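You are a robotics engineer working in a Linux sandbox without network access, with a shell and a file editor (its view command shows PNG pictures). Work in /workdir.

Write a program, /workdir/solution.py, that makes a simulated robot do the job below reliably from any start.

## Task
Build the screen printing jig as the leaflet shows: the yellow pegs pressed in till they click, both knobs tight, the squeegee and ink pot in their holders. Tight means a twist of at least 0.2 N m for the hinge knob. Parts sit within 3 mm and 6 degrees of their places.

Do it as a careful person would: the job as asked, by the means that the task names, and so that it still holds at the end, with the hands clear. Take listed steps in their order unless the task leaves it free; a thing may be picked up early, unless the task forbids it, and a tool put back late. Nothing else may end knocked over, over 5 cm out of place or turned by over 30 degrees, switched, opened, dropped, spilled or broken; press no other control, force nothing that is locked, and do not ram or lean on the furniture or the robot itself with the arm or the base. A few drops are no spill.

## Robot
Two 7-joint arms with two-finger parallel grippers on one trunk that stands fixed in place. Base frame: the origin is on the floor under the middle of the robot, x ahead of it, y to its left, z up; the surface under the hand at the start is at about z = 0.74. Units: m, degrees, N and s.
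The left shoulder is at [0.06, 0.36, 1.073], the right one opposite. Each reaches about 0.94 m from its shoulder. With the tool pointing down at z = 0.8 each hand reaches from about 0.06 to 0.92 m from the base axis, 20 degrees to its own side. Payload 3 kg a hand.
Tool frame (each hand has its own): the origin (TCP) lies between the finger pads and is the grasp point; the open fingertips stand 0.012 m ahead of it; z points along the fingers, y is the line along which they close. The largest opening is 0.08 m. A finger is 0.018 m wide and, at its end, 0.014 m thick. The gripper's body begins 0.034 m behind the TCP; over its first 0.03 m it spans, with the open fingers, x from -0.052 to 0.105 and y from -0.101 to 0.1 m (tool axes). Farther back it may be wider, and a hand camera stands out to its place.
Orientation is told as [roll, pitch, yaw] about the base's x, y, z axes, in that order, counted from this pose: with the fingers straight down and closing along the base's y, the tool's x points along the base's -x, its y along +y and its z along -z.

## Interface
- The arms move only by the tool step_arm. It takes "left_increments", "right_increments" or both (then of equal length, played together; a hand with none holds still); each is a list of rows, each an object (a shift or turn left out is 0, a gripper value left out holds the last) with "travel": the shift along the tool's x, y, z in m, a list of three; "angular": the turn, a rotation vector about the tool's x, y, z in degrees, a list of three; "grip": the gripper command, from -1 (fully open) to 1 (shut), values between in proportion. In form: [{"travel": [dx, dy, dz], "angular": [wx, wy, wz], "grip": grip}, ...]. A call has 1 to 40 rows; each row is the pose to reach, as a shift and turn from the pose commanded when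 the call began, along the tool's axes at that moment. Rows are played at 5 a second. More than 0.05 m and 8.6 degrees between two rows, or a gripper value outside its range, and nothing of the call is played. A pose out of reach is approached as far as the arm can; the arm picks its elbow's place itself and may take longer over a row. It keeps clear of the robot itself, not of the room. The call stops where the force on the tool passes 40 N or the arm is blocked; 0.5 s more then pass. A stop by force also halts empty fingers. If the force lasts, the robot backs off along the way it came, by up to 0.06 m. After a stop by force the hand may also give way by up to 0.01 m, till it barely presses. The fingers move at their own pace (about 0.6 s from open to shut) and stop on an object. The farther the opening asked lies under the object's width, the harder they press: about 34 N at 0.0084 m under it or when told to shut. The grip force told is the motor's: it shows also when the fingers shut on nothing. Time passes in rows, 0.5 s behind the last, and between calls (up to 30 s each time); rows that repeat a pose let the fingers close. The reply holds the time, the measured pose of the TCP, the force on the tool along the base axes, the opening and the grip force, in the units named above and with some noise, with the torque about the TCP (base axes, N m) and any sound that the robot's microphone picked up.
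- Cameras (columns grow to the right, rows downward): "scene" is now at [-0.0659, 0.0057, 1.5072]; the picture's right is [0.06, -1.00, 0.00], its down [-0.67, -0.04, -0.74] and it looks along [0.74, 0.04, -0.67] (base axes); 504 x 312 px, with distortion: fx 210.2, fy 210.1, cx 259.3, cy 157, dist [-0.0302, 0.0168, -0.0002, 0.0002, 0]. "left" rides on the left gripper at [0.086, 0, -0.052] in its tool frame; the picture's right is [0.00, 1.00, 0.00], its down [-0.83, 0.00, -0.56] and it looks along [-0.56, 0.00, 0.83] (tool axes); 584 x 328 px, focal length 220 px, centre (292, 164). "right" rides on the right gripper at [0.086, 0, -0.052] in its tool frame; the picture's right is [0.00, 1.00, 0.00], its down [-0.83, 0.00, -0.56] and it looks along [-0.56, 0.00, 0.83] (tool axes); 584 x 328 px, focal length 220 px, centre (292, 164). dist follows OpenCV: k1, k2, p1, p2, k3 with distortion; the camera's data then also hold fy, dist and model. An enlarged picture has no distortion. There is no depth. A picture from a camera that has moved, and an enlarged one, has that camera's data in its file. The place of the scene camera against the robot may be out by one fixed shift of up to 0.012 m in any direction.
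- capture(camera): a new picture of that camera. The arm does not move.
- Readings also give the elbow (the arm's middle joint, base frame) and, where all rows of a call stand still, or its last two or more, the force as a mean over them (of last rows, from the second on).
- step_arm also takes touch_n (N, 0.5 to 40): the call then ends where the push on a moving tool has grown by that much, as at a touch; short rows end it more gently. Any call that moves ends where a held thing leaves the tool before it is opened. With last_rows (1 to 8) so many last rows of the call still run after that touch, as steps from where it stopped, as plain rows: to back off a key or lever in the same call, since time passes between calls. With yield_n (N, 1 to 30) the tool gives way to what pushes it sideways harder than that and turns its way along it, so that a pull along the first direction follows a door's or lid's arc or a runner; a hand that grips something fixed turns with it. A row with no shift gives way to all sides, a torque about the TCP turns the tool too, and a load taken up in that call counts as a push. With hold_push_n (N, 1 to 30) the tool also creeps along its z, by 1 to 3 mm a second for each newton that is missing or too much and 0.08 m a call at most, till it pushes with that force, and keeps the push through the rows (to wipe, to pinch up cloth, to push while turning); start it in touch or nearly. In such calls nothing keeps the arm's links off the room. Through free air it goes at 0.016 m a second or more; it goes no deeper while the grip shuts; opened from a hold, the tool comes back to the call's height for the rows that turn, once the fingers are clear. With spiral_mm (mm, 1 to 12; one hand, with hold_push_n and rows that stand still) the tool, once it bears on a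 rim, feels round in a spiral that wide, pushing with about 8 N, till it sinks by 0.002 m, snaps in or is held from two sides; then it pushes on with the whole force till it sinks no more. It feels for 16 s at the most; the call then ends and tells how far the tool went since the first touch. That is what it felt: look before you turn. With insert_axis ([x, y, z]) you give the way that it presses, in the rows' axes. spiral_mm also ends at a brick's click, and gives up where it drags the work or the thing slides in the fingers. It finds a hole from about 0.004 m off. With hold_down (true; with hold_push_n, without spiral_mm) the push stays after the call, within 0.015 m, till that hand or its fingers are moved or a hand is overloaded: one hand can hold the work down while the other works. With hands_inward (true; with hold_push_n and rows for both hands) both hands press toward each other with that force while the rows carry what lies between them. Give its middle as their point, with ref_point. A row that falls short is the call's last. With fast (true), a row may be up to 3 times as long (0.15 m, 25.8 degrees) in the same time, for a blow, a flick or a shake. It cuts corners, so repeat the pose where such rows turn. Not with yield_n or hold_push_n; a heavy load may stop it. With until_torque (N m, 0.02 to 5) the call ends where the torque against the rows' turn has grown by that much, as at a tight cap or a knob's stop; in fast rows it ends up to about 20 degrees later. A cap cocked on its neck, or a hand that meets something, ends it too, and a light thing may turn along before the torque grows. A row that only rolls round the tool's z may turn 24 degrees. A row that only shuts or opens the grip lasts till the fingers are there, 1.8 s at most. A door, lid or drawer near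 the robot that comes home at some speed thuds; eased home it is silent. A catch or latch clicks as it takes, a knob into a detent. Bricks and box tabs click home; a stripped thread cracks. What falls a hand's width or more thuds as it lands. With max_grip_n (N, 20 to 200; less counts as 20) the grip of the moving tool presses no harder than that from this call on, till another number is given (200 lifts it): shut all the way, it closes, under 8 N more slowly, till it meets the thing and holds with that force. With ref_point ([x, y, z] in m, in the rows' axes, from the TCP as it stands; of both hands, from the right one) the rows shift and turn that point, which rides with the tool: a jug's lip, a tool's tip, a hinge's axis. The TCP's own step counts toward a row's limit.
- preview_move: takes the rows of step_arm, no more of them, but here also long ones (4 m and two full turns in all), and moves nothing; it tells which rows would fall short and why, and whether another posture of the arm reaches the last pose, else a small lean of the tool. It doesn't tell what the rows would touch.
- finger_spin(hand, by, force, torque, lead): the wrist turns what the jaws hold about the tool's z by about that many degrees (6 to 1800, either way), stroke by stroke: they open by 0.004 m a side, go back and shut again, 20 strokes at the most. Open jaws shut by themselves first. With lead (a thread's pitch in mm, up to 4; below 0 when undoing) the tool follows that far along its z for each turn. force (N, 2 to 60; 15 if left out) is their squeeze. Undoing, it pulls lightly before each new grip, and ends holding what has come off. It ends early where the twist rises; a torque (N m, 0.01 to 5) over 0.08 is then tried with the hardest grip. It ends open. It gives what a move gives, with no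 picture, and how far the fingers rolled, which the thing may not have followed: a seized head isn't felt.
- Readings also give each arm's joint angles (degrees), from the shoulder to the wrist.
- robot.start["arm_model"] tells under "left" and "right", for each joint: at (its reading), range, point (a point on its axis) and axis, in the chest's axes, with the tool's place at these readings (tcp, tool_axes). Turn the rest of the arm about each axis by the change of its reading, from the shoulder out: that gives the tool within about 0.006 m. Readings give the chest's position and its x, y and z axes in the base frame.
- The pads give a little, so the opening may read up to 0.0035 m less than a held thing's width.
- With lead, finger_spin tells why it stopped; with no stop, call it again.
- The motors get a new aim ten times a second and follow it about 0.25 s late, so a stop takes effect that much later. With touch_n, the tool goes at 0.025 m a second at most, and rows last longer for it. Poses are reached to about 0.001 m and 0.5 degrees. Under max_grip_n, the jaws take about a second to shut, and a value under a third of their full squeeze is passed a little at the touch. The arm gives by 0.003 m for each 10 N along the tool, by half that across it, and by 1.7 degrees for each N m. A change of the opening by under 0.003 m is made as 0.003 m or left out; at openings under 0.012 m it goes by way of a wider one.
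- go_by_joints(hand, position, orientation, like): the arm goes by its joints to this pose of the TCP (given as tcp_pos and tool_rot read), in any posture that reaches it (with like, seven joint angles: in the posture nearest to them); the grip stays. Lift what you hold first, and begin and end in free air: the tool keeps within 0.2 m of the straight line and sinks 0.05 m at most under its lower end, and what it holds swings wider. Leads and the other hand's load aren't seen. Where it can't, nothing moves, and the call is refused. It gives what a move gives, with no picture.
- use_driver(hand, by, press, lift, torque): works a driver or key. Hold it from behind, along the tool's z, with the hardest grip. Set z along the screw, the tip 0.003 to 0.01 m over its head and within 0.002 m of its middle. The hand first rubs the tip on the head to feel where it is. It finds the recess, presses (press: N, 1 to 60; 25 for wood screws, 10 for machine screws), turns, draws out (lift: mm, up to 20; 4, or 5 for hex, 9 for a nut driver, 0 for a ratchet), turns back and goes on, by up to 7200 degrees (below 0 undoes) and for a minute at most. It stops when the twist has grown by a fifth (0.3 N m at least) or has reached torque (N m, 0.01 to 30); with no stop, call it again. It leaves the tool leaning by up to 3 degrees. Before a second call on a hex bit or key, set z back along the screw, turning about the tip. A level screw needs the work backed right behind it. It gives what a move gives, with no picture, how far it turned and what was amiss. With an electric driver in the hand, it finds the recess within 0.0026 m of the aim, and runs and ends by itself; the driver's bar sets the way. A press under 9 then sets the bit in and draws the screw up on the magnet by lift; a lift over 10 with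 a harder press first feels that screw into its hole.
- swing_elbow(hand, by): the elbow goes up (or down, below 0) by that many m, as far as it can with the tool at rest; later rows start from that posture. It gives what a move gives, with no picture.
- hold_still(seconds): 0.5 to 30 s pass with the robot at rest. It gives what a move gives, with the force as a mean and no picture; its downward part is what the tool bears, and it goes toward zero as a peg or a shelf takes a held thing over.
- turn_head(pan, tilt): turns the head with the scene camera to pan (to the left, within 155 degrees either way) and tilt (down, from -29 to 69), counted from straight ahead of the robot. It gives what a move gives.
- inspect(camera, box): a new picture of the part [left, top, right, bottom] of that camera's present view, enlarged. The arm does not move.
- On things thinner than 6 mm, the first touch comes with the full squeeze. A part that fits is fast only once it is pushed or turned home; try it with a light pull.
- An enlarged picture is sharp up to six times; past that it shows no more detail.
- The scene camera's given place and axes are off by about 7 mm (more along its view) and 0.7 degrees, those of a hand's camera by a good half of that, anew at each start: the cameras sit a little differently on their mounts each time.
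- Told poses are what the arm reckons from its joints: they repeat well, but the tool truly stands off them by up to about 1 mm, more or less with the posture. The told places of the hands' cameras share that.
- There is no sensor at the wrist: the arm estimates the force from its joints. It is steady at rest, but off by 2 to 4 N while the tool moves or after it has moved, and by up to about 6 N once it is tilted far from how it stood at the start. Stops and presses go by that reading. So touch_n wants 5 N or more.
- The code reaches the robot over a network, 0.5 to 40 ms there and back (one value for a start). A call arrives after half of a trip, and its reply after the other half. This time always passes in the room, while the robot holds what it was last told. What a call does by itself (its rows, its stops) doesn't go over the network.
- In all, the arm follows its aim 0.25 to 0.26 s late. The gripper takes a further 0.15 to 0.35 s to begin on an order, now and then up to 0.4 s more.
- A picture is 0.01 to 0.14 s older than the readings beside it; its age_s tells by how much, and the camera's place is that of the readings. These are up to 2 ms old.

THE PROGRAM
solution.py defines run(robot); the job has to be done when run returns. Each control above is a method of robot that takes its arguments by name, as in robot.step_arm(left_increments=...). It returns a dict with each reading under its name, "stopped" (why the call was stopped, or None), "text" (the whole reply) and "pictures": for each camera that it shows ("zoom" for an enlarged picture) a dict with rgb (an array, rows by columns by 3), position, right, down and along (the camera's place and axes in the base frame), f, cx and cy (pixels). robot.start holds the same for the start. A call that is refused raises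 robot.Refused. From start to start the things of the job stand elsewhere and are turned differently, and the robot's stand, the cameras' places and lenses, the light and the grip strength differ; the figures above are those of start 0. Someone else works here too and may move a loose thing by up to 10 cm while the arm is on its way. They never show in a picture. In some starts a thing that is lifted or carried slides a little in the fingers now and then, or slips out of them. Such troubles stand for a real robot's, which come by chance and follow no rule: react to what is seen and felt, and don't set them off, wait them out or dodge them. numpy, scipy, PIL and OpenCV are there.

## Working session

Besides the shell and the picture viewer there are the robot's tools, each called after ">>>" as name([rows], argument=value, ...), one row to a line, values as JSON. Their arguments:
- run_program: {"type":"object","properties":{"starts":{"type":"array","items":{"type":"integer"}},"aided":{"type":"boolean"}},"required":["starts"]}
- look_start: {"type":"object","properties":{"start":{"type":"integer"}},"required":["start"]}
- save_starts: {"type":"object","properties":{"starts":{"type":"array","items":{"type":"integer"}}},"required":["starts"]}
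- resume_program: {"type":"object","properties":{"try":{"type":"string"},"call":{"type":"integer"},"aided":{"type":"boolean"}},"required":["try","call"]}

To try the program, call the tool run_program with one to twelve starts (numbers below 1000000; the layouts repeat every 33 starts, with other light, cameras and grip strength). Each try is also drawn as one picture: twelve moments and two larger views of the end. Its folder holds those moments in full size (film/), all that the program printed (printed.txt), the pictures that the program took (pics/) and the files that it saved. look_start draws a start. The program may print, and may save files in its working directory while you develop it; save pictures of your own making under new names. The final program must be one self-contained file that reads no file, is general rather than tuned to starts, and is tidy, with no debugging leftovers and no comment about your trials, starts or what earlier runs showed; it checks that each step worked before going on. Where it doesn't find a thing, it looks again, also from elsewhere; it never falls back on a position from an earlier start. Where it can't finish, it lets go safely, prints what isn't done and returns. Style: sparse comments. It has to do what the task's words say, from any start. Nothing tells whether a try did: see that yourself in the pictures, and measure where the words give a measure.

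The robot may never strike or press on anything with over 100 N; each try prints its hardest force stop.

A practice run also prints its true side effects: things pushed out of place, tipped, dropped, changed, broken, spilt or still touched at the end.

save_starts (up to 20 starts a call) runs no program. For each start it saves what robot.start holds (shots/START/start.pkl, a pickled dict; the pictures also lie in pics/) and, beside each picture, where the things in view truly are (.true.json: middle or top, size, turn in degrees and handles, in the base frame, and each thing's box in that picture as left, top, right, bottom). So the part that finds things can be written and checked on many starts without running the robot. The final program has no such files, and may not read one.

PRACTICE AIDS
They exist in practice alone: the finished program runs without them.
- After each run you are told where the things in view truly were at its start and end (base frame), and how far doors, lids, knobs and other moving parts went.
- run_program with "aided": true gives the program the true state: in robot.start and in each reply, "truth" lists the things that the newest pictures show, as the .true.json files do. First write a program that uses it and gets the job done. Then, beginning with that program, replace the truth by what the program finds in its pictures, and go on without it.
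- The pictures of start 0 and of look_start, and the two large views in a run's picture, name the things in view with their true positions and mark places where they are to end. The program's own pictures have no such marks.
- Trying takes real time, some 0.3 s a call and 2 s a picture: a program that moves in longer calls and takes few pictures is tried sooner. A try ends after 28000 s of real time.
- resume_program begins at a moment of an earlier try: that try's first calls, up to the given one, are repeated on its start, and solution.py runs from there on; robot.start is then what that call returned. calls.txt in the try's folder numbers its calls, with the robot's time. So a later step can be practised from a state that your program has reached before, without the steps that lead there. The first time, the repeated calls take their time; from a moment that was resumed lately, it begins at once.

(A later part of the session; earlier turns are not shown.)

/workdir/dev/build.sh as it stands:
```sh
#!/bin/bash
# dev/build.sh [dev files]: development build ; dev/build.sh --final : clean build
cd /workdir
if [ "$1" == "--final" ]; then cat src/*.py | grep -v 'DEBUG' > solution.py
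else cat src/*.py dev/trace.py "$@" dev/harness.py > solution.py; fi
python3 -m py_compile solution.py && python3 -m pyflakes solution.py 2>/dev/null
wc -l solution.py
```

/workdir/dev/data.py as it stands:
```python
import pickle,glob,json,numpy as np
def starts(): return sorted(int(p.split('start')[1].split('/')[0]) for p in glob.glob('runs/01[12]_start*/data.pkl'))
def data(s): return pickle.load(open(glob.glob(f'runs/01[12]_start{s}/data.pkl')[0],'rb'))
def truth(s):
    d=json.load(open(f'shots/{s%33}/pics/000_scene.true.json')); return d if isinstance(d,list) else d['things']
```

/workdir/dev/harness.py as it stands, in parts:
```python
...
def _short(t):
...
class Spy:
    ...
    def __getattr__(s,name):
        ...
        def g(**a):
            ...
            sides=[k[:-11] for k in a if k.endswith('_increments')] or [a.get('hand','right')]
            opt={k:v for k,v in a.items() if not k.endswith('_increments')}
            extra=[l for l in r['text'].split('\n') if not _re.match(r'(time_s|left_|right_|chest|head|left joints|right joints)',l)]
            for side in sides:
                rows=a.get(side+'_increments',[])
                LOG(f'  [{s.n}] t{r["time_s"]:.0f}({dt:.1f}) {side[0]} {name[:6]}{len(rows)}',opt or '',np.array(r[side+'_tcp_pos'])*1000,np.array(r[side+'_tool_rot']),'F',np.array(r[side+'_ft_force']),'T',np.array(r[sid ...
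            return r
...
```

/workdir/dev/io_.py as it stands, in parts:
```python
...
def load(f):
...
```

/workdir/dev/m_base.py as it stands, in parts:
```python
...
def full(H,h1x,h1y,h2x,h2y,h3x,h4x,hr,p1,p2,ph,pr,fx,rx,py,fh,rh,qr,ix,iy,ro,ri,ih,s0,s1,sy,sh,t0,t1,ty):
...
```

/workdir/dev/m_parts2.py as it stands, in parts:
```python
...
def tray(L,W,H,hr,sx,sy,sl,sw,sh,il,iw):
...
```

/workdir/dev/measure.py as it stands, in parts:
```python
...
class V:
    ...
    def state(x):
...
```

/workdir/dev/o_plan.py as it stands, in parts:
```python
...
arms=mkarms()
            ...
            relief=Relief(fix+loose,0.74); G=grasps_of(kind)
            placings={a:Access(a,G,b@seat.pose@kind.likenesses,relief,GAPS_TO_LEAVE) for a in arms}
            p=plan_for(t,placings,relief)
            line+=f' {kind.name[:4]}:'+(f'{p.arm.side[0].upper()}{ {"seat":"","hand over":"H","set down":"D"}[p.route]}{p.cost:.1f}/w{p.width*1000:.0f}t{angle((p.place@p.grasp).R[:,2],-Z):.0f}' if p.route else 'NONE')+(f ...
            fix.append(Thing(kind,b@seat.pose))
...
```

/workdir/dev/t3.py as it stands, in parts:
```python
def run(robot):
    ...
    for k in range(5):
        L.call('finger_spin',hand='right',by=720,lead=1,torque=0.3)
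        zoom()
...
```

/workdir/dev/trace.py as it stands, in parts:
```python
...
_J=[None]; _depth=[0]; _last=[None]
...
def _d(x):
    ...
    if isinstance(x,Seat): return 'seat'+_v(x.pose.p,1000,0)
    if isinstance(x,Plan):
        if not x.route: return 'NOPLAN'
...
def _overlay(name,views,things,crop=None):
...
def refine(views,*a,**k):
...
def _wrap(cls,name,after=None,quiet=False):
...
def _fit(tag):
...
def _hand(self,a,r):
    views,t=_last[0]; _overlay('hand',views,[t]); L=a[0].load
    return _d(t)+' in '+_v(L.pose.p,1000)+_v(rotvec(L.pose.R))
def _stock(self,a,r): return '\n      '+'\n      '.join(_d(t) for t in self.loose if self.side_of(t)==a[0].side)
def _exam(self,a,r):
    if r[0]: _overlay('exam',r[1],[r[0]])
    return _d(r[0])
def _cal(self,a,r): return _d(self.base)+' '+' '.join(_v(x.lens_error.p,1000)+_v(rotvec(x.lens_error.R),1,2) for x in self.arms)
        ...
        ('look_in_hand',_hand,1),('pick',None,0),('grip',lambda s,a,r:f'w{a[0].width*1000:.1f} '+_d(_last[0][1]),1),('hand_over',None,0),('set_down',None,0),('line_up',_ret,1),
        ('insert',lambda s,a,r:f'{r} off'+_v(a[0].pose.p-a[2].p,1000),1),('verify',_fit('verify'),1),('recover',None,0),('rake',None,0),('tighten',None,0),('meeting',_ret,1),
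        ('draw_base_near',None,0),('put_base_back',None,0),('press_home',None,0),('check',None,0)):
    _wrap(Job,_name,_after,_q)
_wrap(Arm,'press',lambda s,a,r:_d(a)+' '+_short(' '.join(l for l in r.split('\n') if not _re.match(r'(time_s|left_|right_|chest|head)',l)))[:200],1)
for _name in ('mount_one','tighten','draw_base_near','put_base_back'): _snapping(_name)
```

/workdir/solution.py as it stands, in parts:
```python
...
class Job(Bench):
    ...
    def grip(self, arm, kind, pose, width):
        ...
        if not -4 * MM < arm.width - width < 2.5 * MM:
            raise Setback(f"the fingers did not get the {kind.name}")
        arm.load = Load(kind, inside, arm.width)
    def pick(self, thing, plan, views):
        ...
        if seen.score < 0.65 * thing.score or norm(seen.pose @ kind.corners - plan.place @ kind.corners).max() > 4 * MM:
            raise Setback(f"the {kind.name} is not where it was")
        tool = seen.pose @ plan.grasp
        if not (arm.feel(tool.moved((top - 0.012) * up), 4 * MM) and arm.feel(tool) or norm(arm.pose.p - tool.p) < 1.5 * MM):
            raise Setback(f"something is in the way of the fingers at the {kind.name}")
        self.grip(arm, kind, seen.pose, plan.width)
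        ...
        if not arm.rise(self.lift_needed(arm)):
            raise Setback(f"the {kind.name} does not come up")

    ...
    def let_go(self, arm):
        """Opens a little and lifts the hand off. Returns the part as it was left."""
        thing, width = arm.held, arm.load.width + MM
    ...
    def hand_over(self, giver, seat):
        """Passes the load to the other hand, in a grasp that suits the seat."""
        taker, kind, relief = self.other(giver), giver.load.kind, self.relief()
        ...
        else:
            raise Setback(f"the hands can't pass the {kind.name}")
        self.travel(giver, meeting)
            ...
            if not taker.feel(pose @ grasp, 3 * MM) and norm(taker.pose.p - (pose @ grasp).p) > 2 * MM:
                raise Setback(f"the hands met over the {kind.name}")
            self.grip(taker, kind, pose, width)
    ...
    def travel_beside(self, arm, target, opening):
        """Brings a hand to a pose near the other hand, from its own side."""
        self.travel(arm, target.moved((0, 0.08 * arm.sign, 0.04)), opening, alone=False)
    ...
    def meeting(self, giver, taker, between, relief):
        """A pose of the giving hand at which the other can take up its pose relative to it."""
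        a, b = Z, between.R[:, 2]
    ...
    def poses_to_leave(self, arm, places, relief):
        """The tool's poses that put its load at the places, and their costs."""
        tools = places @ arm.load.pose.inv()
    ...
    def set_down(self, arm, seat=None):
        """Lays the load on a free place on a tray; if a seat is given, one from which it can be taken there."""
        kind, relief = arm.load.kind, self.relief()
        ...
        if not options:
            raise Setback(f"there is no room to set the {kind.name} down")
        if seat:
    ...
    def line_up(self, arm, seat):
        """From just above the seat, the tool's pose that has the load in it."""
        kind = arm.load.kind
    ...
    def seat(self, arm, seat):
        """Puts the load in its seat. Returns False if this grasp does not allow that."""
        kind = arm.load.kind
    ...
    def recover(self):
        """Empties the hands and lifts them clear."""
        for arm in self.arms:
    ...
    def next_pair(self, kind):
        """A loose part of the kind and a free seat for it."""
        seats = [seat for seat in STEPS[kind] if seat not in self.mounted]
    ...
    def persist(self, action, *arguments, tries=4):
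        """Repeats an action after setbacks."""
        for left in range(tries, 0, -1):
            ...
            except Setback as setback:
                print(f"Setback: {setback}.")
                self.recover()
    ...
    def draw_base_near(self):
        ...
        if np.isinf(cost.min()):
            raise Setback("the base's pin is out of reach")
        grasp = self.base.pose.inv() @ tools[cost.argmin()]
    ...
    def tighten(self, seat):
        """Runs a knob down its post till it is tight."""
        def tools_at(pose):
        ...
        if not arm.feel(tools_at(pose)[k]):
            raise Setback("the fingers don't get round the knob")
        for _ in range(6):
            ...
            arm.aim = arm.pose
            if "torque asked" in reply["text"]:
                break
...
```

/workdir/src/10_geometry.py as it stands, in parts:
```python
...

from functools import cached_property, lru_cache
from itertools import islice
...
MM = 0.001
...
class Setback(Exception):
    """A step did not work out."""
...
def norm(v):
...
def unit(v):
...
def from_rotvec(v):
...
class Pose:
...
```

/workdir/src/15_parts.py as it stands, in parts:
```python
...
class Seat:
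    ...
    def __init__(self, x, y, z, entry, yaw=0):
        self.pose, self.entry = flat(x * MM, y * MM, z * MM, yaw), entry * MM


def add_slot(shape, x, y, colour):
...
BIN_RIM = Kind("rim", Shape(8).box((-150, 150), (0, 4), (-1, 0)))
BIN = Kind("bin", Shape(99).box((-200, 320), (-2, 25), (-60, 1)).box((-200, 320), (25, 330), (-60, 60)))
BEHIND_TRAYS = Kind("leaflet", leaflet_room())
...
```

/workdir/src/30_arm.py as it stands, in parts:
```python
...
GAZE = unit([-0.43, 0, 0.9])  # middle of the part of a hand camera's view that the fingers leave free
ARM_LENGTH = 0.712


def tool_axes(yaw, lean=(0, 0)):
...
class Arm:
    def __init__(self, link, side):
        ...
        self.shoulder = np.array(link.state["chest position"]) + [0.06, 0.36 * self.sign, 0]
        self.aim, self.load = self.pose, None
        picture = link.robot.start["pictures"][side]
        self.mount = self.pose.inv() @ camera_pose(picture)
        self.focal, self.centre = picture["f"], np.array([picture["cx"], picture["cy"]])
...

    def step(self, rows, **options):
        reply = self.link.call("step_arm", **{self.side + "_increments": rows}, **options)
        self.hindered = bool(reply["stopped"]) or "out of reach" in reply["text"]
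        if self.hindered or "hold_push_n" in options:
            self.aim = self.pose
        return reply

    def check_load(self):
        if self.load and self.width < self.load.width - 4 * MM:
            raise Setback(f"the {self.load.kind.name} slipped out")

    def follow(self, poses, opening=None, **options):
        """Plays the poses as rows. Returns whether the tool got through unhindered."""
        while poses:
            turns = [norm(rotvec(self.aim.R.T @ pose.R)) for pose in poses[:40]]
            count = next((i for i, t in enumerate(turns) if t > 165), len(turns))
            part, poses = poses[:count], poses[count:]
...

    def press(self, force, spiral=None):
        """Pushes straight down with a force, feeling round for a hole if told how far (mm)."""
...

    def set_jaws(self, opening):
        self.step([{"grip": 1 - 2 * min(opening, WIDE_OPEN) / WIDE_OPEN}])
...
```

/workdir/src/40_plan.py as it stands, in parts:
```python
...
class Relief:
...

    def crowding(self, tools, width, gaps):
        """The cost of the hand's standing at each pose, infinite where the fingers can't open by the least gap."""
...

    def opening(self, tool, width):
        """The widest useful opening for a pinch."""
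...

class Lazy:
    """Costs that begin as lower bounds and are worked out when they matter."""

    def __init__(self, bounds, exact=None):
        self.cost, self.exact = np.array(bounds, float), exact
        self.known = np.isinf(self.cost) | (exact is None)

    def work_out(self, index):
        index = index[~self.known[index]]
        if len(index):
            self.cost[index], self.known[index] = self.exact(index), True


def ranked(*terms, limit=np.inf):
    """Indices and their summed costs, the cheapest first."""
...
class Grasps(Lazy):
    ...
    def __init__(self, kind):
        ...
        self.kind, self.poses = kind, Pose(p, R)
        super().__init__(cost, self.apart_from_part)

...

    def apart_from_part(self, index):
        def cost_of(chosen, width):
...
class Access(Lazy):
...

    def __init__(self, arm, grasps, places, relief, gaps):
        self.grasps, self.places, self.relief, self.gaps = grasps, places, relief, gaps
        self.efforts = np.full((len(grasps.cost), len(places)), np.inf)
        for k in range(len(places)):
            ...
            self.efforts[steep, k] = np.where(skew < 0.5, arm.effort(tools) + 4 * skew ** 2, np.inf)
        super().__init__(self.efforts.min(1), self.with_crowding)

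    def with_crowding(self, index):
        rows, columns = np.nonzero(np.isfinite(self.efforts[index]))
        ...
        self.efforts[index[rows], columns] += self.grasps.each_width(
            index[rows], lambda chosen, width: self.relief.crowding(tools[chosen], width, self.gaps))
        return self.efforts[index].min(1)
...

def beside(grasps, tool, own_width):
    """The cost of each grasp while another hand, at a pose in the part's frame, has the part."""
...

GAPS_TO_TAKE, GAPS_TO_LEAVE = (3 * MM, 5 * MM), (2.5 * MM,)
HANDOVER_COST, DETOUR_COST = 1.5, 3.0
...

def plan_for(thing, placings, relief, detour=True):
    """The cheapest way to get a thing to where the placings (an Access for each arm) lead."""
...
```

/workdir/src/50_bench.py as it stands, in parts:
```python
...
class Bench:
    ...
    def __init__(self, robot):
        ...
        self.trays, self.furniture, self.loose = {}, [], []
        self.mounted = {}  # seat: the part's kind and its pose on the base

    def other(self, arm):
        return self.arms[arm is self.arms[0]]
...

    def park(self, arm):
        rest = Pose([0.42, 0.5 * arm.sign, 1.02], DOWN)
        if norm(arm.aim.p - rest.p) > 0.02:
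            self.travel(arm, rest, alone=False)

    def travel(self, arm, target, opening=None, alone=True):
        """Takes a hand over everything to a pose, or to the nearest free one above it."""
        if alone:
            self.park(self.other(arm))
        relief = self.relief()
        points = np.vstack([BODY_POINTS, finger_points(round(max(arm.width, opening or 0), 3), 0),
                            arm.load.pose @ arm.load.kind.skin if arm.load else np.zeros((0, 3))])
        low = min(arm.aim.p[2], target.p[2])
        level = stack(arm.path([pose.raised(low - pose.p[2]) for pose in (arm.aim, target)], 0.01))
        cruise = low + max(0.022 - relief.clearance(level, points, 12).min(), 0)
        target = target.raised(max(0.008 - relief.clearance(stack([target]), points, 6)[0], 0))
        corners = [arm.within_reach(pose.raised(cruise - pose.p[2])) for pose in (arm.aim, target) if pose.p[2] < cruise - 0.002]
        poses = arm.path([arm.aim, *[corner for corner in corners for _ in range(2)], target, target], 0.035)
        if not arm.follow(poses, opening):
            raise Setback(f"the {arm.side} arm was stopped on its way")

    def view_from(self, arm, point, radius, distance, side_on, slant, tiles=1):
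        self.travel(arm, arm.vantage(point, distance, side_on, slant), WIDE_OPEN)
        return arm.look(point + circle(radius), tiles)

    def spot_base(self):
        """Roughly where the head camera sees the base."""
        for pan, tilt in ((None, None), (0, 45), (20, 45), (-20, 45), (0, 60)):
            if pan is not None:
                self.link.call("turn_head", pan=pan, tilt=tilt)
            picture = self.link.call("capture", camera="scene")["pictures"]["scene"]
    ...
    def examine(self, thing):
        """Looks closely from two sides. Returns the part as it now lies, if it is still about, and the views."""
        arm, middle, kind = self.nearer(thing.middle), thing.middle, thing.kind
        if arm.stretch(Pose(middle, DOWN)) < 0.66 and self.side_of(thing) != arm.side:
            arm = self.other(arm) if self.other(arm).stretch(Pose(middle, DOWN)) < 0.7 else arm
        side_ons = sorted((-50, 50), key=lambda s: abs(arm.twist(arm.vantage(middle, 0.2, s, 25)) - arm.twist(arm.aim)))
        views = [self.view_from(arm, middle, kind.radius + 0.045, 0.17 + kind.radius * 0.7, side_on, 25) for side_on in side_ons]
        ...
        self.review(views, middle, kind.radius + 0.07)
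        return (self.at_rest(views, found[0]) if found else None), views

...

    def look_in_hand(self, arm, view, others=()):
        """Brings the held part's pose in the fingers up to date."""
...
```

View /workdir/pics/m.png

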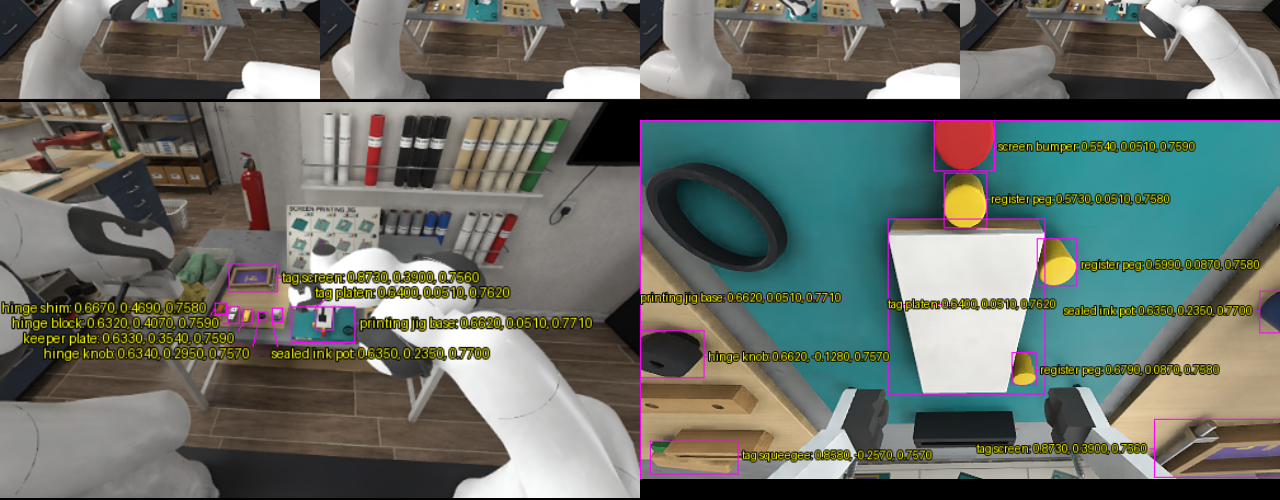

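```bash
cd /workdir; python3 - <<'EOF'
import re
def sub(path, old, new, count=1):
    s=open(path).read()
    assert s.count(old)>=1, (path, old)
    assert count!=1 or s.count(old)==1, (path, old, s.count(old))
    open(path,'w').write(s.replace(old,new))
open('dev/ed.py','w').write('''def sub(path, old, new):
    s=open(path).read()
    assert s.count(old)==1, (path, old, s.count(old))
    open(path,'w').write(s.replace(old,new))
def between(path, start, end, new):
    s=open(path).read()
    assert s.count(start)==1, (path, start, s.count(start))
    i=s.index(start); j=s.index(end,i+len(start)) if end else len(s)
    open(path,'w').write(s[:i]+new+s[j:])
G,P,H,V,A,L,B,J=['src/'+f+'.py' for f in '10_geometry 15_parts 17_hand 20_vision 30_arm 40_plan 50_bench 60_job'.split()]
''')
exec(open('dev/ed.py').read())

# ---- parts
sub(P,'''        self.pose, self.entry = flat(x * MM, y * MM, z * MM, yaw), entry * MM
''','''        self.pose, self.entry = flat(x * MM, y * MM, z * MM, yaw), entry * MM
        self.drop = min(0.4 * self.entry, 6 * MM)  # from this high it may be let go
''')
sub(P,'.box((-200, 320), (-2, 25), (-60, 1)).box((-200, 320), (25, 330), (-60, 60)))','.box((-200, 320), (-2, 70), (-60, 1)).box((-200, 320), (70, 330), (-60, 60)))')

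# ---- arm
sub(A,'ARM_LENGTH = 0.712\n','ARM_LENGTH = 0.712\nEASY_JOINTS = [0, 0, 0, 120, 0, 60, 0]\n')
sub(A,'        self.aim, self.load = self.pose, None\n','        self.aim, self.load = self.pose, None\n        self.hindered = self.fell_short = False\n')
between(A,'    def step(self, rows, **options):','    def check_load','''    def step(self, rows, **options):
        """Plays rows, and keeps the reckoned aim near what the arm reads."""
        start = self.pose.p
        reply = self.link.call("step_arm", **{self.side + "_increments": rows}, **options)
        self.fell_short = "out of reach" in reply["text"]
        self.hindered = bool(reply["stopped"]) or self.fell_short
        pose = self.pose
        if self.hindered or "hold_push_n" in options:
            self.aim = pose
        else:
            trust = ramp(norm(pose.p - start), 0, 0.04)
            self.aim = Pose(self.aim.p + trust * (pose.p - self.aim.p),
                            from_rotvec(0.6 * trust * rotvec(pose.R @ self.aim.R.T)) @ self.aim.R)
        return reply

''')
between(A,'    def press(self','    def set_jaws','''    def press(self, force, **options):
        """Pushes straight down with a force. Returns whether something snapped in."""
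        reply = self.step([{}] * 12, hold_push_n=force, insert_axis=(-self.aim.R[2]).tolist(), **options)
        self.check_load()
        return "snap" in reply["text"]

    def unwind(self, position):
        """Goes by the joints to an easy posture, fingers down."""
        self.link.call("go_by_joints", hand=self.side, position=position.tolist(), orientation=[0, 0, 0], like=EASY_JOINTS)
        self.aim = self.pose
        self.check_load()

''')

# ---- planning
between(L,'    def crowding(self','    def opening(self','''    def headroom(self, tools, width, gap, least=-np.inf):
        """How much lower than each pose the hand could stand, with the fingers a gap off a width."""
        room, tight = np.full(len(tools), np.inf), finger_points(width, gap)
        for points, margin, spare in ((tight[:60], 2, MM), (BODY_POINTS, 6, 2.5 * MM), (tight, 2, MM)):
            fit = room > least
            room[fit] = np.minimum(room[fit], self.clearance(tools[fit], points, margin) - spare)
        return room

    def crowding(self, tools, width, gaps, drop=0.0):
        """The cost of the hand's standing at each pose, or up to a drop above it; infinite if it can't."""
        room = self.headroom(tools, width, gaps[0], -drop)
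        cost = np.where(room > -drop, 0.2 * ramp(room, 2 * MM, 0) + 0.3 * np.maximum(-room, 0) / MM + 0.5 * len(gaps), np.inf)
        tools, fit = tools.moved(np.outer(np.maximum(-room, 0), Z)), np.flatnonzero(room > -drop)
        for gap in gaps:
            fit = fit[self.clearance(tools[fit], finger_points(width, min(gap + 2 * MM, (WIDE_OPEN - width) / 2)), 3) > 0.9 * MM]
            cost[fit] -= 0.5
        return cost

''')
between(L,'class Lazy:','def ranked','''class Lazy:
    """Costs that begin as lower bounds and are worked out exactly when they matter."""

    def __init__(self, bounds):
        self.cost = np.array(bounds, float)
        self.known = np.isinf(self.cost)

    def work_out(self, index):
        index = index[~self.known[index]]
        if len(index):
            self.cost[index], self.known[index] = self.exact(index), True


''')
sub(L,'super().__init__(cost, self.apart_from_part)','super().__init__(cost)')
sub(L,'def apart_from_part(self, index):','def exact(self, index):')
sub(L,'''    def __init__(self, arm, grasps, places, relief, gaps):
        self.grasps, self.places, self.relief, self.gaps = grasps, places, relief, gaps
        self.efforts = np.full((len(grasps.cost), len(places)), np.inf)''','''    def __init__(self, arm, grasps, places, relief, gaps, drop=0.0):
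        self.grasps, self.places, self.relief, self.gaps, self.drop = grasps, places, relief, gaps, drop
        self.efforts = np.full((len(grasps.cost), len(places)), np.inf, np.float32)''')
sub(L,'super().__init__(self.efforts.min(1), self.with_crowding)','super().__init__(self.efforts.min(1))')
sub(L,'def with_crowding(self, index):','def exact(self, index):')
sub(L,'self.relief.crowding(tools[chosen], width, self.gaps))','self.relief.crowding(tools[chosen], width, self.gaps, self.drop))')
between(L,'def beside(grasps','GAPS_TO_TAKE,','''class Beside(Lazy):
    """What each grasp costs while another hand, at a pose in the part's frame, has the part."""

    def __init__(self, grasps, tool, own_width):
        self.grasps, self.back, self.own_width = grasps, tool.inv(), own_width
        between = angle(grasps.poses.R[:, :, 2], tool.R[:, 2])
        super().__init__(np.where(between > 85, 2 * ramp(between, 100, 180), np.inf))

    def exact(self, index):
        others = self.back @ self.grasps.poses[index]
        return self.cost[index] + self.grasps.each_width(
            index, lambda chosen, width: np.where(hands_clash(others[chosen], width, self.own_width), np.inf, 0))


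''')
between(L,'def plan_for(',None,'''def plan_for(thing, arms, relief, placings=None, detour=True):
    """The cheapest way to get a thing to where the placings (an Access for each arm) lead, or else out of the way."""
    grasps, plans = grasps_of(thing.kind), [Plan()]
    takings = {arm: Access(arm, grasps, like_poses(thing), relief, GAPS_TO_TAKE) for arm in arms}

    def bar():
        return min(plan.cost for plan in plans)

    def offer(route, extra, arm, *terms):
        index, cost = cheapest(grasps, takings[arm], *terms, limit=bar() - extra)
        plans.append(Plan(cost + extra, route, arm, takings[arm], index))

    last = 0
    if placings:
        for arm in arms:
            offer("seat", 0, arm, placings[arm])
        for arm, taker in zip(arms, arms[::-1]):
            first = cheapest(grasps, takings[arm])[1] + HANDOVER_COST
            for index, cost in islice(ranked(grasps, placings[taker], limit=bar() - first), 40):
                offer("hand over", cost + HANDOVER_COST, arm, Beside(grasps, grasps.poses[index], grasps.widths[index]))
        last = min(9, *(cheapest(grasps, placing)[1] for placing in placings.values())) + 3 * (thing.pose.R[2, 2] < 0.5)
    for arm in arms if detour else ():
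        offer("set down", DETOUR_COST + last, arm)
    return min(plans, key=lambda plan: plan.cost)
''')

# ---- bench
between(B,'    def park(self, arm):','    def view_from','''    def park(self, arm):
        if norm(arm.aim.p - arm.rest) > 0.02:
            self.travel(arm, Pose(arm.rest, DOWN), alone=False)

    def route(self, arm, target, opening):
        """Poses that take a hand over everything to a target, or to the nearest free pose above it."""
        relief = self.relief()
        points = np.vstack([BODY_POINTS, finger_points(round(max(arm.width, opening or 0), 3), 0),
                            arm.load.pose @ arm.load.kind.skin if arm.load else np.zeros((0, 3))])
        low = min(arm.aim.p[2], target.p[2])
        level = stack(arm.path([pose.raised(low - pose.p[2]) for pose in (arm.aim, target)], 0.01))
        cruise = low + max(0.022 - relief.clearance(level, points, 12).min(), 0)
        target = target.raised(max(0.008 - relief.clearance(stack([target]), points, 6)[0], 0))
        corners = [arm.within_reach(pose.raised(cruise - pose.p[2])) for pose in (arm.aim, target) if pose.p[2] < cruise - 0.002]
        return arm.path([arm.aim, *[corner for corner in corners for _ in range(2)], target, target], 0.035)

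    def travel(self, arm, target, opening=None, alone=True):
        if alone:
            self.park(self.other(arm))
        if arm.follow(self.route(arm, target, opening), opening):
            return
        if arm.fell_short:
            arm.rise(max(self.table + 0.25 - arm.aim.p[2], 0.01), 0.03)
            if arm.aim.p[2] > self.table + 0.15:
                arm.unwind(arm.rest)
                if arm.follow(self.route(arm, target, opening), opening):
                    return
        raise Setback(f"the {arm.side} arm was stopped on its way")

''')
sub(A,'        self.aim, self.load = self.pose, None\n','        self.rest = np.array([0.46, 0.52 * self.sign, 1.02])\n        self.aim, self.load = self.pose, None\n')
sub(B,'''        if arm.stretch(Pose(middle, DOWN)) < 0.66 and self.side_of(thing) != arm.side:
            arm = self.other(arm) if self.other(arm).stretch(Pose(middle, DOWN)) < 0.7 else arm
''','')
between(B,'    def look_in_hand(',None,'''    def look_in_hand(self, arm, views, others=()):
        """Brings the held part's pose in the fingers up to date."""
        kind, tool, expected = arm.load.kind, arm.pose, arm.held.pose
        if sum(s.share for s in sightings(views, kind, expected, others)) < 0.3:
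            return

        def spread(shift, slide, swing):
            modes = spread_of((shift, 0.4, shift), 0.7, 0.7, tool.R)
            modes[4] = swing * np.r_[np.radians(np.cross(tool.R[:, 1], expected @ kind.middle - tool.p)), tool.R[:, 1]]
            return np.linalg.cholesky(modes.T @ modes + np.diag([0, 0, slide * MM, 0, 0, 0]) ** 2).T

        seen = refine(views, kind, expected, spread(0.4, 1.5, 1.5), others)
        if seen.score < 0.85:
            slipped = locate(views, kind, expected, spread(3, 6, 10), others)
            if slipped.evidence > 1.15 * seen.evidence + 1 and slipped.score > 0.5:
                seen = slipped
        if seen.score < 0.3:
            raise Setback(f"the {kind.name} is not seen in the fingers")
        arm.load.pose = tool.inv() @ seen.pose
        return seen
''')
EOF
cat > src/60_job.py <<'EOF'


# ---------------------------------------------------------------- handling parts

class Handling(Bench):
    def placings(self, kind, seat, relief):
        places = self.base.pose @ seat.pose @ kind.likenesses
        return {arm: Access(arm, grasps_of(kind), places, relief, GAPS_TO_LEAVE, seat.drop) for arm in self.arms}

    def plan(self, thing, seat=None):
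        relief = self.relief(thing)
        return plan_for(thing, self.arms, relief, seat and self.placings(thing.kind, seat, relief))

    def grip(self, arm, kind, pose, grasp, width):
        """Shuts the fingers on a part at a pose. They square and centre it as the planned grasp has it."""
        tool = pose.inv() @ arm.pose
        closing = grasp.R[:, 1]
        tool = Pose(tool.p + closing * (closing @ (grasp.p - tool.p)), align(tool.R[:, 1], closing) @ tool.R)
        arm.set_jaws(0)
        if not -4 * MM < arm.width - width < 2.5 * MM:
            raise Setback(f"the fingers did not get the {kind.name}")
        arm.load = Load(kind, tool.inv(), arm.width)

    def pick(self, thing, plan):
        arm, kind = plan.arm, thing.kind
        tool = plan.place @ plan.grasp
        up = unit(Z - tool.R[:, 1] * tool.R[2, 1])
        top = max(thing.corners[:, 2].max() + 0.03 - tool.p[2], 0.04)
        self.travel(arm, tool.moved(top * up), self.relief(thing).opening(tool, plan.width))
        view = arm.look(thing.corners, margin=0.02)
        seen = refine([view], kind, plan.place, spread_of((1.5, 1.5, 0.3), 0.5, 2), self.things(thing))
        if seen.score < 0.65 * thing.score or norm(seen.pose @ kind.corners - plan.place @ kind.corners).max() > 4 * MM:
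            raise Setback(f"the {kind.name} is not where it was")
        tool = seen.pose @ plan.grasp
        if not (arm.feel(tool.moved((top - 0.018) * up), 4 * MM) and arm.feel(tool) or norm(arm.pose.p - tool.p) < 1.5 * MM):
            raise Setback(f"something is in the way of the fingers at the {kind.name}")
        self.grip(arm, kind, seen.pose, plan.grasp, plan.width)
        self.loose.remove(thing)
        arm.rise(0.006, 0.003)
        if not arm.rise(self.lift_needed(arm)):
            raise Setback(f"the {kind.name} does not come up")

    def lift_needed(self, arm):
        points = arm.load.pose @ arm.load.kind.skin
        return max(0.015 - self.relief().clearance(stack([arm.aim]), points, 6)[0], 0.02)

    def look_at_load(self, arm):
        view = arm.look(arm.held.corners, margin=0.008)
        self.look_in_hand(arm, [view])
        return view

    def let_go(self, arm):
        """Opens a little and lifts the hand off. Returns the part as it was left."""
        thing, width = arm.held, arm.load.width + MM
        arm.load = None
        arm.set_jaws(min(self.relief().opening(arm.pose, round(width, 3)), width + 0.01))
        self.loose.append(thing)
        arm.rise(max(thing.corners[:, 2].max() + 0.03 - arm.aim.p[2], 0.04), 0.008)
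        return thing

    def hand_over(self, giver, seat):
        """Passes the load to the other hand, in a grasp that suits the seat."""
        taker, kind, relief = self.other(giver), giver.load.kind, self.relief()
        grasps = grasps_of(kind)
        self.look_at_load(giver)
        near = Beside(grasps, giver.load.pose.inv(), round(giver.load.width + MM, 3))
        for index, _ in islice(ranked(grasps, self.placings(kind, seat, relief)[taker], near), 6):
            grasp, width = grasps.poses[index], grasps.widths[index]
            meeting = self.meeting(giver, taker, giver.load.pose @ grasp, relief)
            if meeting:
                break
        else:
            raise Setback(f"the hands can't pass the {kind.name}")
        self.travel(giver, meeting)
        view = self.look_at_load(giver)
        back = Pose((0, 0, -0.045))
        try:
            self.travel_beside(taker, giver.held.pose @ grasp @ back, min(width + 0.01, WIDE_OPEN))
            giver.check_load()
            hands = [Thing(part, arm.pose) for arm in self.arms for part in (fingers(round(arm.width, 4)), BODY)]
            self.look_in_hand(giver, [view, taker.look(giver.held.corners, margin=0.01)], hands)
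            pose = giver.held.pose
            if not taker.feel(pose @ grasp, 3 * MM) and norm(taker.pose.p - (pose @ grasp).p) > 2 * MM:
                raise Setback(f"the hands met over the {kind.name}")
            self.grip(taker, kind, pose, grasp, width)
        except Setback:
            self.withdraw(taker, width)
            raise
        width, giver.load = giver.load.width, None
        self.withdraw(giver, width)
        taker.check_load()
        return taker

    def withdraw(self, arm, width):
        """Opens a hand and takes it away from the other."""
        arm.set_jaws(width + 0.01)
        arm.move(arm.aim @ Pose((0, 0, -0.03)), step=0.006)
        arm.move(arm.aim @ Pose((0, 0, -0.06)))
        self.park(arm)

    def travel_beside(self, arm, target, opening):
        """Brings a hand to a pose near the other hand, from its own side."""
        self.travel(arm, target.moved((0, 0.08 * arm.sign, 0.04)), opening, alone=False)
        if not arm.move(target, step=0.02):
            raise Setback(f"the {arm.side} arm was stopped on its way")

    def meeting(self, giver, taker, between, relief):
        """A pose of the giving hand at which the other can take up its pose relative to it."""
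        a, b = Z, between.R[:, 2]
        across = unit(a - b) * -giver.sign
        up = unit(np.cross(np.cross(across, 1e-3 * X - a - b), across))
        frame = np.array([np.cross(across, up), across, up])
        turns = [turn(Z, yaw) @ turn(X, pitch) @ turn(Y, roll) @ frame
                 for yaw in (0, -20, 20) for pitch in (0, -8, 8) for roll in range(-180, 180, 20)]
        middle = np.mean([tray.pose.p for tray in self.trays.values()], axis=0)
        tools = Pose(np.tile([min(middle[0] - 0.07, 0.68), 0, self.table], (len(turns), 1)), turns)
        points = np.vstack([BODY_POINTS, between @ BODY_POINTS, giver.load.pose @ giver.load.kind.skin])
        tools = tools.moved(np.outer(np.maximum(0.03 - relief.clearance(tools, points, 12), 0.09), Z))
        cost = giver.effort(tools, 100) + taker.effort(tools @ between, 100)
        return next((tools[k] for k in np.argsort(cost)[:3] if np.isfinite(cost[k]) and giver.can_reach(tools[k])), None)

    def poses_to_leave(self, arm, places, relief, drop=0.0):
        """The tool's poses that put its load at the places, and their costs."""
        tools = places @ arm.load.pose.inv()
        cost = arm.effort(tools, 52)
        fit = np.isfinite(cost)
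        cost[fit] += relief.crowding(tools[fit], round(arm.load.width + MM, 3), GAPS_TO_LEAVE, drop)
        return tools, cost

    def free_places(self, arm, relief, count):
        """Some different places on the trays where the hand can lay its load, with their costs."""
        kind, level = arm.load.kind, self.table + TRAY_HEIGHT
        spots = np.vstack([tray.pose @ lattice((-0.135, -0.12, 0), (0.11, 0.12, 0), 0.025) for tray in self.trays.values()])
        turns = [turn(Z, yaw) @ lie @ turn(Z, spin) for yaw in range(0, 360, 20) for lie in kind.lies
                 for spin in (0, 90, 180, 270) if spin % (kind.period or 90) == 0 and (spin == 0 or abs(lie[2, 2]) < 0.5)]
        turns = [R for R in turns if (R @ arm.load.pose.R[2])[2] < -0.6]
        places = stack([Pose(spot - R @ kind.middle - ((kind.corners - kind.middle) @ R[2]).min() * Z, R)
                        for spot in spots[relief.height(spots, 12) < level + MM] for R in turns] or [arm.held.pose])
        places = places[np.isfinite(arm.effort(places @ arm.load.pose.inv(), 52))]
        places = places[relief.clearance(places, kind.skin, 6) > -MM]
        places = places[relief.height(places @ kind.corners[::3]).min(1) > level - MM]
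        tools = places @ arm.load.pose.inv()
        cost = (arm.effort(tools, 52) + 4 * norm(tools.p - arm.aim.p) + 6 * np.abs(places.p[:, 1])
                + sum(relief.clearance(places, kind.skin, margin) < -MM for margin in (14, 24)))
        options = []
        for k in np.argsort(cost):
            if len(options) < count and not any(
                    norm(places.p[k] - place.p) < 0.12 and norm(rotvec(places.R[k].T @ place.R)) < 50 for _, place in options):
                if np.isfinite(self.poses_to_leave(arm, places[k:k + 1], relief, 1.5 * MM)[1][0]):
                    options.append((cost[k], places[k]))
        return options

    def set_down(self, arm, seat=None):
        """Lays the load on a free place on a tray; if a seat is given, one from which it can be taken there."""
        kind, relief = arm.load.kind, self.relief()
        options = self.free_places(arm, relief, 12 if seat else 1)
        if not options:
            raise Setback(f"there is no room to set the {kind.name} down")
        if seat:
            placings = self.placings(kind, seat, relief)
            options = [(0.3 * cost + min(plan_for(Thing(kind, place), self.arms, relief, placings, False).cost, 99), place)
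                       for cost, place in options]
        place = min(options, key=lambda option: option[0])[1]
        self.travel(arm, (place @ arm.load.pose.inv()).raised(0.03))
        self.look_at_load(arm)
        self.lay(arm, place @ arm.load.pose.inv())

    def lay(self, arm, tool):
        if arm.feel(tool.raised(0.005), 3 * MM):
            arm.feel(tool.raised(-0.003), 0.7 * MM, 5)
        self.let_go(arm)

    def pushers(self, thing, way, opening):
        """Tool poses with the fingertips just behind a thing, for pushing it a level way."""
        points = thing.pose @ thing.kind.skin
        side = np.cross(Z, way)
        ahead = points[np.abs((points - thing.middle) @ side) < opening / 2 + 0.015]
        spot = thing.middle + way * (((ahead - thing.middle) @ way).min() - 0.017)
        tools = stack([Pose(spot - FINGER_LENGTH * R[:, 2] - 0.012 * way * max(R[:, 2] @ -way, 0), R)
                       for yaw in (0, 180) for lean in range(-35, 36, 5) for R in [tool_axes(heading(way) + yaw, (0, lean))]])
        low = (tools @ finger_points(opening, 0))[:, :, 2].min(1)
        return tools.moved(np.outer(points[:, 2].min() + 2.5 * MM - low, Z))

    def push(self, arm, tool, stroke, opening):
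        """Sets the fingertips down at a pose, and moves them by a level stroke."""
        self.travel(arm, tool.raised(0.05), opening)
        if not arm.feel(tool, 3 * MM):
            raise Setback("something is in the way of the fingers")
        arm.feel(tool.moved(stroke), 4 * MM, 25)
        gone = arm.pose.p - tool.p
        arm.move(arm.aim.moved(-0.008 * unit(stroke)), step=0.004)
        arm.rise(0.05)
        return gone * (1, 1, 0)

    def shove(self, thing, seat):
        """Slides a part that can't be grasped to where it can."""
        relief, whole, kind = self.relief(thing), self.relief(), thing.kind
        opening = round(float(np.clip(kind.radius - 0.02, 0, 0.05)), 3)
        placings, options = seat and self.placings(kind, seat, relief), []
        for way in turn(Z, heading(thing.pose.R[:, 0]) + np.arange(0, 360, 30)) @ X:
            tools = self.pushers(thing, way, opening)
            for length in (0.03, 0.06):
                shifts = np.outer(np.linspace(0.2, 1, 6), way * length)
                places = stack([thing.pose.moved(shift) for shift in shifts])
                if relief.clearance(places, kind.skin, 0).min() < -3 * MM or relief.height(places.p[-1]) < self.table + MM:
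                    break
                cost = whole.crowding(tools, opening, (0,)) + sum(relief.crowding(tools.moved(s), opening, (0,)) for s in shifts) / 6
                cost += min(plan_for(Thing(kind, places[-1]), self.arms, relief, placings).cost, 30 + 50 * length * way[0])
                options += [(total.min(), arm, tools[total.argmin()], way * (length + 0.008))
                            for arm in self.arms for total in [cost + arm.effort(tools)] if np.isfinite(total.min())]
        if not options:
            raise Setback(f"the {kind.name} can't be grasped")
        gone = self.push(*min(options, key=lambda option: option[0])[1:], opening)
        thing.pose = thing.pose.moved(gone - 0.008 * unit(gone))


# ---------------------------------------------------------------- the job

class Job(Handling):
    def line_up(self, arm, seat):
        """From just above the seat, the tool's pose that has the load in it."""
        kind = arm.load.kind
        for _ in range(3):
            tools, cost = self.poses_to_leave(arm, self.base.pose @ seat.pose @ kind.likenesses, self.relief(), seat.drop + MM)
            if np.isinf(cost.min()):
                return None
            cost += norm(rotvec(arm.aim.R.T @ tools.R)) / 400
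            self.travel(arm, tools[cost.argmin()].raised(seat.entry + 0.018))
            views = [arm.look(np.vstack([arm.held.corners, self.base.pose @ seat.pose @ kind.corners]), margin=0.008),
                     arm.look(self.base.corners)]
            self.look_in_hand(arm, views[:1])
            self.follow_base(views, [arm.held])
            tools = self.base.pose @ seat.pose @ kind.likenesses @ arm.load.pose.inv()
            tool = tools[norm(rotvec(arm.aim.R.T @ tools.R)).argmin()]
            if norm((tool.p - arm.aim.p)[:2]) < 0.008 and norm(rotvec(arm.aim.R.T @ tool.R)) < 5:
                return tool
        return None

    def insert(self, arm, seat, tool):
        """Lowers the load into its seat. Returns whether it is far enough in to be let go."""
        def left():
            return arm.pose.p[2] - tool.p[2]

        room = self.relief().headroom(stack([tool]), round(arm.load.width + MM, 3), GAPS_TO_LEAVE[0])[0]
        end = -np.clip(room + MM, -seat.drop - MM, 2 * MM)
        arm.move(tool.raised(seat.entry + 0.007), step=0.004)
        arm.feel(tool.raised(end), MM, 6)
        if left() > seat.entry - 1.2 * MM:
            self.clicked = arm.press(8, spiral_mm=3.5)
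        if left() > seat.entry - 1.2 * MM:
            return False
        if arm.load.kind is PEG and not self.clicked:
            self.clicked = arm.press(PEG_FORCE)
        elif left() > max(end, 0) + 1.5 * MM:
            arm.press(SEATING_FORCE)
        return True

    def seat(self, arm, seat):
        """Puts the load in its seat. Returns False if this grasp does not allow that."""
        self.clicked = False
        for _ in range(3):
            tool = self.line_up(arm, seat)
            if not tool:
                return False
            if self.insert(arm, seat, tool):
                self.secure(arm, self.let_go(arm), seat)
                return True
            arm.rise(tool.p[2] + seat.entry + 0.018 - arm.aim.p[2], 0.004)
        return False

    def place_of(self, thing, seat):
        places = self.base.pose @ seat.pose @ thing.kind.likenesses
        return places[norm(rotvec(thing.pose.R.T @ places.R)).argmin()]

    def sits(self, arm, thing, seat, sunk=0.0):
        """Whether a new look shows a part in its seat."""
        views = [arm.look(self.place_of(thing, seat) @ thing.kind.corners, margin=0.025), arm.look(self.base.corners)]
        self.follow_base(views, [thing])
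        place = self.place_of(thing, seat).raised(-sunk)
        others = [other for other in self.jig() if norm(other.pose.p - thing.pose.p) > 1e-6]
        seen = refine(views[:1], thing.kind, place, spread_of((0.7, 0.7, 2), 1.5, 1.5), others)
        error = place.inv() @ seen.pose
        return seen.score > 0.4 and norm(error.p) < 2 * MM and angle(error.R[:, 2], Z) < 3.5

    def press_home(self, thing, seat):
        """Presses on a part's top with shut fingers. Returns the arm."""
        kind, place = thing.kind, self.place_of(thing, seat)
        above = kind.skin[norm(kind.skin[:, :2]) < 0.012]
        spot = place @ (above[:, 2].max() * Z)
        tools = stack([Pose(spot - FINGER_LENGTH * R[:, 2], R)
                       for yaw in range(0, 360, 15) for lean in (0, 10, 20) for R in [tool_axes(yaw, (0, lean))]])
        crowding = self.relief(thing).crowding(tools.raised(2 * MM), 0, (0,))
        cost, arm = min(((arm.effort(tools) + crowding, arm) for arm in self.arms), key=lambda option: option[0].min())
        if np.isinf(cost.min()):
            raise Setback(f"the {kind.name} can't be pressed home")
        tool = tools[cost.argmin()]
        self.travel(arm, tool.raised(seat.entry + 0.02), 0)
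        if not arm.feel(tool.raised(-2 * MM), 1.5 * MM, 6):
            self.clicked |= arm.press(PEG_FORCE + 5 if kind is PEG else SEATING_FORCE) or arm.pose.p[2] < tool.p[2] + 0.5 * MM
        arm.rise(0.04)
        arm.set_jaws(WIDE_OPEN)
        return arm

    def secure(self, arm, thing, seat):
        """Counts a part as mounted once it is home, pressing it there if need be."""
        kind = thing.kind
        if kind is PEG and not self.clicked or not self.sits(arm, thing, seat):
            arm = self.press_home(thing, seat)
            if kind is PEG and not self.clicked or not self.sits(arm, thing, seat):
                raise Setback(f"the {kind.name} is not home in its seat")
        self.loose.remove(thing)
        self.mounted[seat] = kind, self.base.pose.inv() @ self.place_of(thing, seat)

    def deliver(self, arm, seat, route):
        if route == "hand over":
            arm = self.hand_over(arm, seat)
        if route == "set down" or not self.seat(arm, seat):
            self.set_down(arm, seat)

    def recover(self):
        """Empties the hands and lifts them clear."""
        for arm in self.arms:
            arm.aim = arm.pose
            if arm.load and arm.width > arm.load.width - 4 * MM:
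                with suppress(Setback):
                    arm.rise(self.lift_needed(arm))
                    self.set_down(arm)
            if arm.load:
                self.last_seen, arm.load = arm.held.middle, None
            if arm.aim.p[2] < self.table + 0.12:
                arm.set_jaws(max(arm.width + 0.008, 0.02))
                arm.rise(0.05, 0.008)
        if self.trays:
            with suppress(Setback):
                self.look_at_base(self.nearer(self.base.pose.p))

    def persist(self, action, *arguments, tries=6):
        """Repeats an action after setbacks."""
        for left in range(tries, 0, -1):
            try:
                return action(*arguments)
            except Setback as setback:
                print(f"Setback: {setback}.")
                self.recover()
                if left == 1:
                    raise

    def free_seats(self, kind):
        return [seat for seat in STEPS[kind] if seat not in self.mounted]

    def next_pair(self, kind):
        """A loose part of the kind and a free seat for it."""
        def distance(thing, seat):
            return norm(self.base.pose @ seat.pose.p - self.nearer(thing.middle).shoulder)

        seats = self.free_seats(kind)
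        if self.missing(kind) and (self.last_seen is not None or not any(thing.kind is kind for thing in self.loose)):
            near, self.last_seen = self.last_seen, None
            self.search(kind, near)
        things = sorted((thing for thing in self.loose if thing.kind is kind), key=lambda thing: not self.over_base(thing))
        if kind is PEG:
            return min(things, key=lambda thing: min(self.plan(thing, seats[0]).cost, 99) - 99 * self.over_base(thing)), seats[0]
        order = min((seats, seats[::-1]), key=lambda order: sum(distance(*pair) ** 4 for pair in zip(things, order)))
        return things[0], order[0]

    def over_base(self, thing, shift=0.0):
        """Whether a thing lies over the base, or in its way if that is slid nearer by a shift."""
        points = thing.pose @ thing.kind.skin
        return any((np.abs(self.base.pose.inv() @ (points + d * X))[:, :2] < (0.123, 0.118)).all(1).any()
                   for d in np.linspace(0, shift, 3))

    def seat_under(self, thing):
        """The free seat that a part is in, or on its way into."""
        for seat in self.free_seats(thing.kind):
            error = self.place_of(thing, seat).inv() @ thing.pose
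            if norm(error.p[:2]) < 2.5 * MM and error.p[2] < seat.entry - MM and norm(rotvec(error.R)[:2]) < 15:
                return seat
        return None

    def confirm(self, thing):
        self.last_seen = thing.middle
        seen = self.examine(thing)
        if not seen:
            raise Setback(f"the {thing.kind.name} has gone from its place")
        self.last_seen = None
        return seen

    def mount_one(self, kind):
        thing, seat = self.next_pair(kind)
        thing = self.confirm(thing)
        entered = self.seat_under(thing)
        if entered and (kind is PEG or entered not in self.pressed):
            self.pressed.add(entered)
            self.clicked = False
            return self.secure(self.nearer(thing.middle), thing, entered)
        self.pressed.clear()
        plan = self.plan(thing, seat)
        if not plan.route:
            return self.shove(thing, seat)
        self.pick(thing, plan)
        self.deliver(plan.arm, seat, plan.route)

    def put_aside(self, thing):
        thing = self.confirm(thing)
        plan = self.plan(thing)
        if not plan.route:
            return self.shove(thing, None)
        self.pick(thing, plan)
        self.set_down(plan.arm)

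    def knob_stretch(self, base):
        return max(min(arm.stretch(Pose(base @ seat.pose.p + 0.01 * Z, DOWN)) for arm in self.arms) for seat in STEPS[KNOB])

    def draw_base_near(self, overhang):
        """Pulls the base by a pin till upright hands reach both knobs, or it stands out so far before the trays."""
        front = max(tray.corners[:, 0].min() for tray in self.trays.values())
        pulls = np.arange(0, max(self.base.corners[:, 0].min() - front + overhang, 0.001), 0.005)
        pull = next((pull for pull in pulls if self.knob_stretch(self.base.pose.moved(-pull * X)) < 0.69), pulls[-1])
        for _ in range(6):
            for thing in [thing for thing in self.loose if self.over_base(thing, pull)][:1]:
                self.put_aside(thing)
        if pull < 0.012:
            return
        pin = min(self.base.pose @ PINS, key=lambda pin: abs(pin[1] - self.base.pose.p[1]) + 0.1 * pin[0])
        tools = stack([Pose(pin - R @ (FINGER_LENGTH * Z) + (MM + 0.009 * np.sin(np.radians(abs(lean)))) * Z, R)
                       for yaw in (-90, 90) for lean in range(-20, 21, 5) for R in [tool_axes(yaw, (0, lean))]])
        arm, relief = self.nearer(pin), self.relief()
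        cost = arm.effort(tools) + relief.crowding(tools.raised(0.5 * MM), 0.008, (3 * MM,))
        if np.isinf(cost.min()):
            raise Setback("the base's pin is out of reach")
        grasp = self.base.pose.inv() @ tools[cost.argmin()]
        self.travel(arm, (self.base.pose @ grasp).raised(0.05), relief.opening(tools[cost.argmin()].raised(MM), 0.008))
        self.follow_base([arm.look(self.base.corners)])
        if arm.feel((self.base.pose @ grasp).raised(0.012), 4 * MM):
            arm.feel(self.base.pose @ grasp, MM)
        opening, start = arm.width, arm.pose.p
        arm.set_jaws(0)
        if abs(arm.width - 0.0075) < 0.003:
            arm.move(arm.aim.moved(-pull * X), step=0.004)
        self.base.pose = self.base.pose.moved((arm.pose.p - start) * (1, 1, 0))
        arm.set_jaws(opening)
        arm.rise(0.05)
        self.look_at_base(arm)
        if start[0] - arm.pose.p[0] < pull - 0.01:
            raise Setback("the base did not come along")

    def put_base_back(self):
        """Pushes the base back to where it stood, by its near edge."""
        for _ in range(3):
            stroke = (self.home.p - self.base.pose.p) * (1, 1, 0)
            if norm(stroke) < 0.02:
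                return
            way, relief = unit(stroke), self.relief()
            tools = self.pushers(self.base, way, WIDE_OPEN)
            crowding = relief.crowding(tools, WIDE_OPEN, (0,)) + relief.crowding(tools.moved(0.006 * way), WIDE_OPEN, (0,))
            arm = self.nearer(self.base.pose.p)
            cost = arm.effort(tools) + crowding
            if np.isinf(cost.min()):
                raise Setback("there is no room to push the base back")
            self.base.pose = self.base.pose.moved(self.push(arm, tools[cost.argmin()], stroke + 0.008 * way, WIDE_OPEN) - 0.008 * way)
            self.look_at_base(arm)

    def tighten(self, seat):
        """Runs a knob down its post till it is tight."""
        def tools():
            return stack([Pose(self.base.pose @ pose.p + 0.0215 * Z, R) for R in turn(Z, np.arange(0, 360, 10)) @ DOWN])

        pose = self.mounted[seat][1]
        arm = min(self.arms, key=lambda arm: arm.stretch(tools()[0]))
        k = np.abs(arm.twist(tools())).argmin()
        self.travel(arm, tools()[k].raised(0.04), 0.04)
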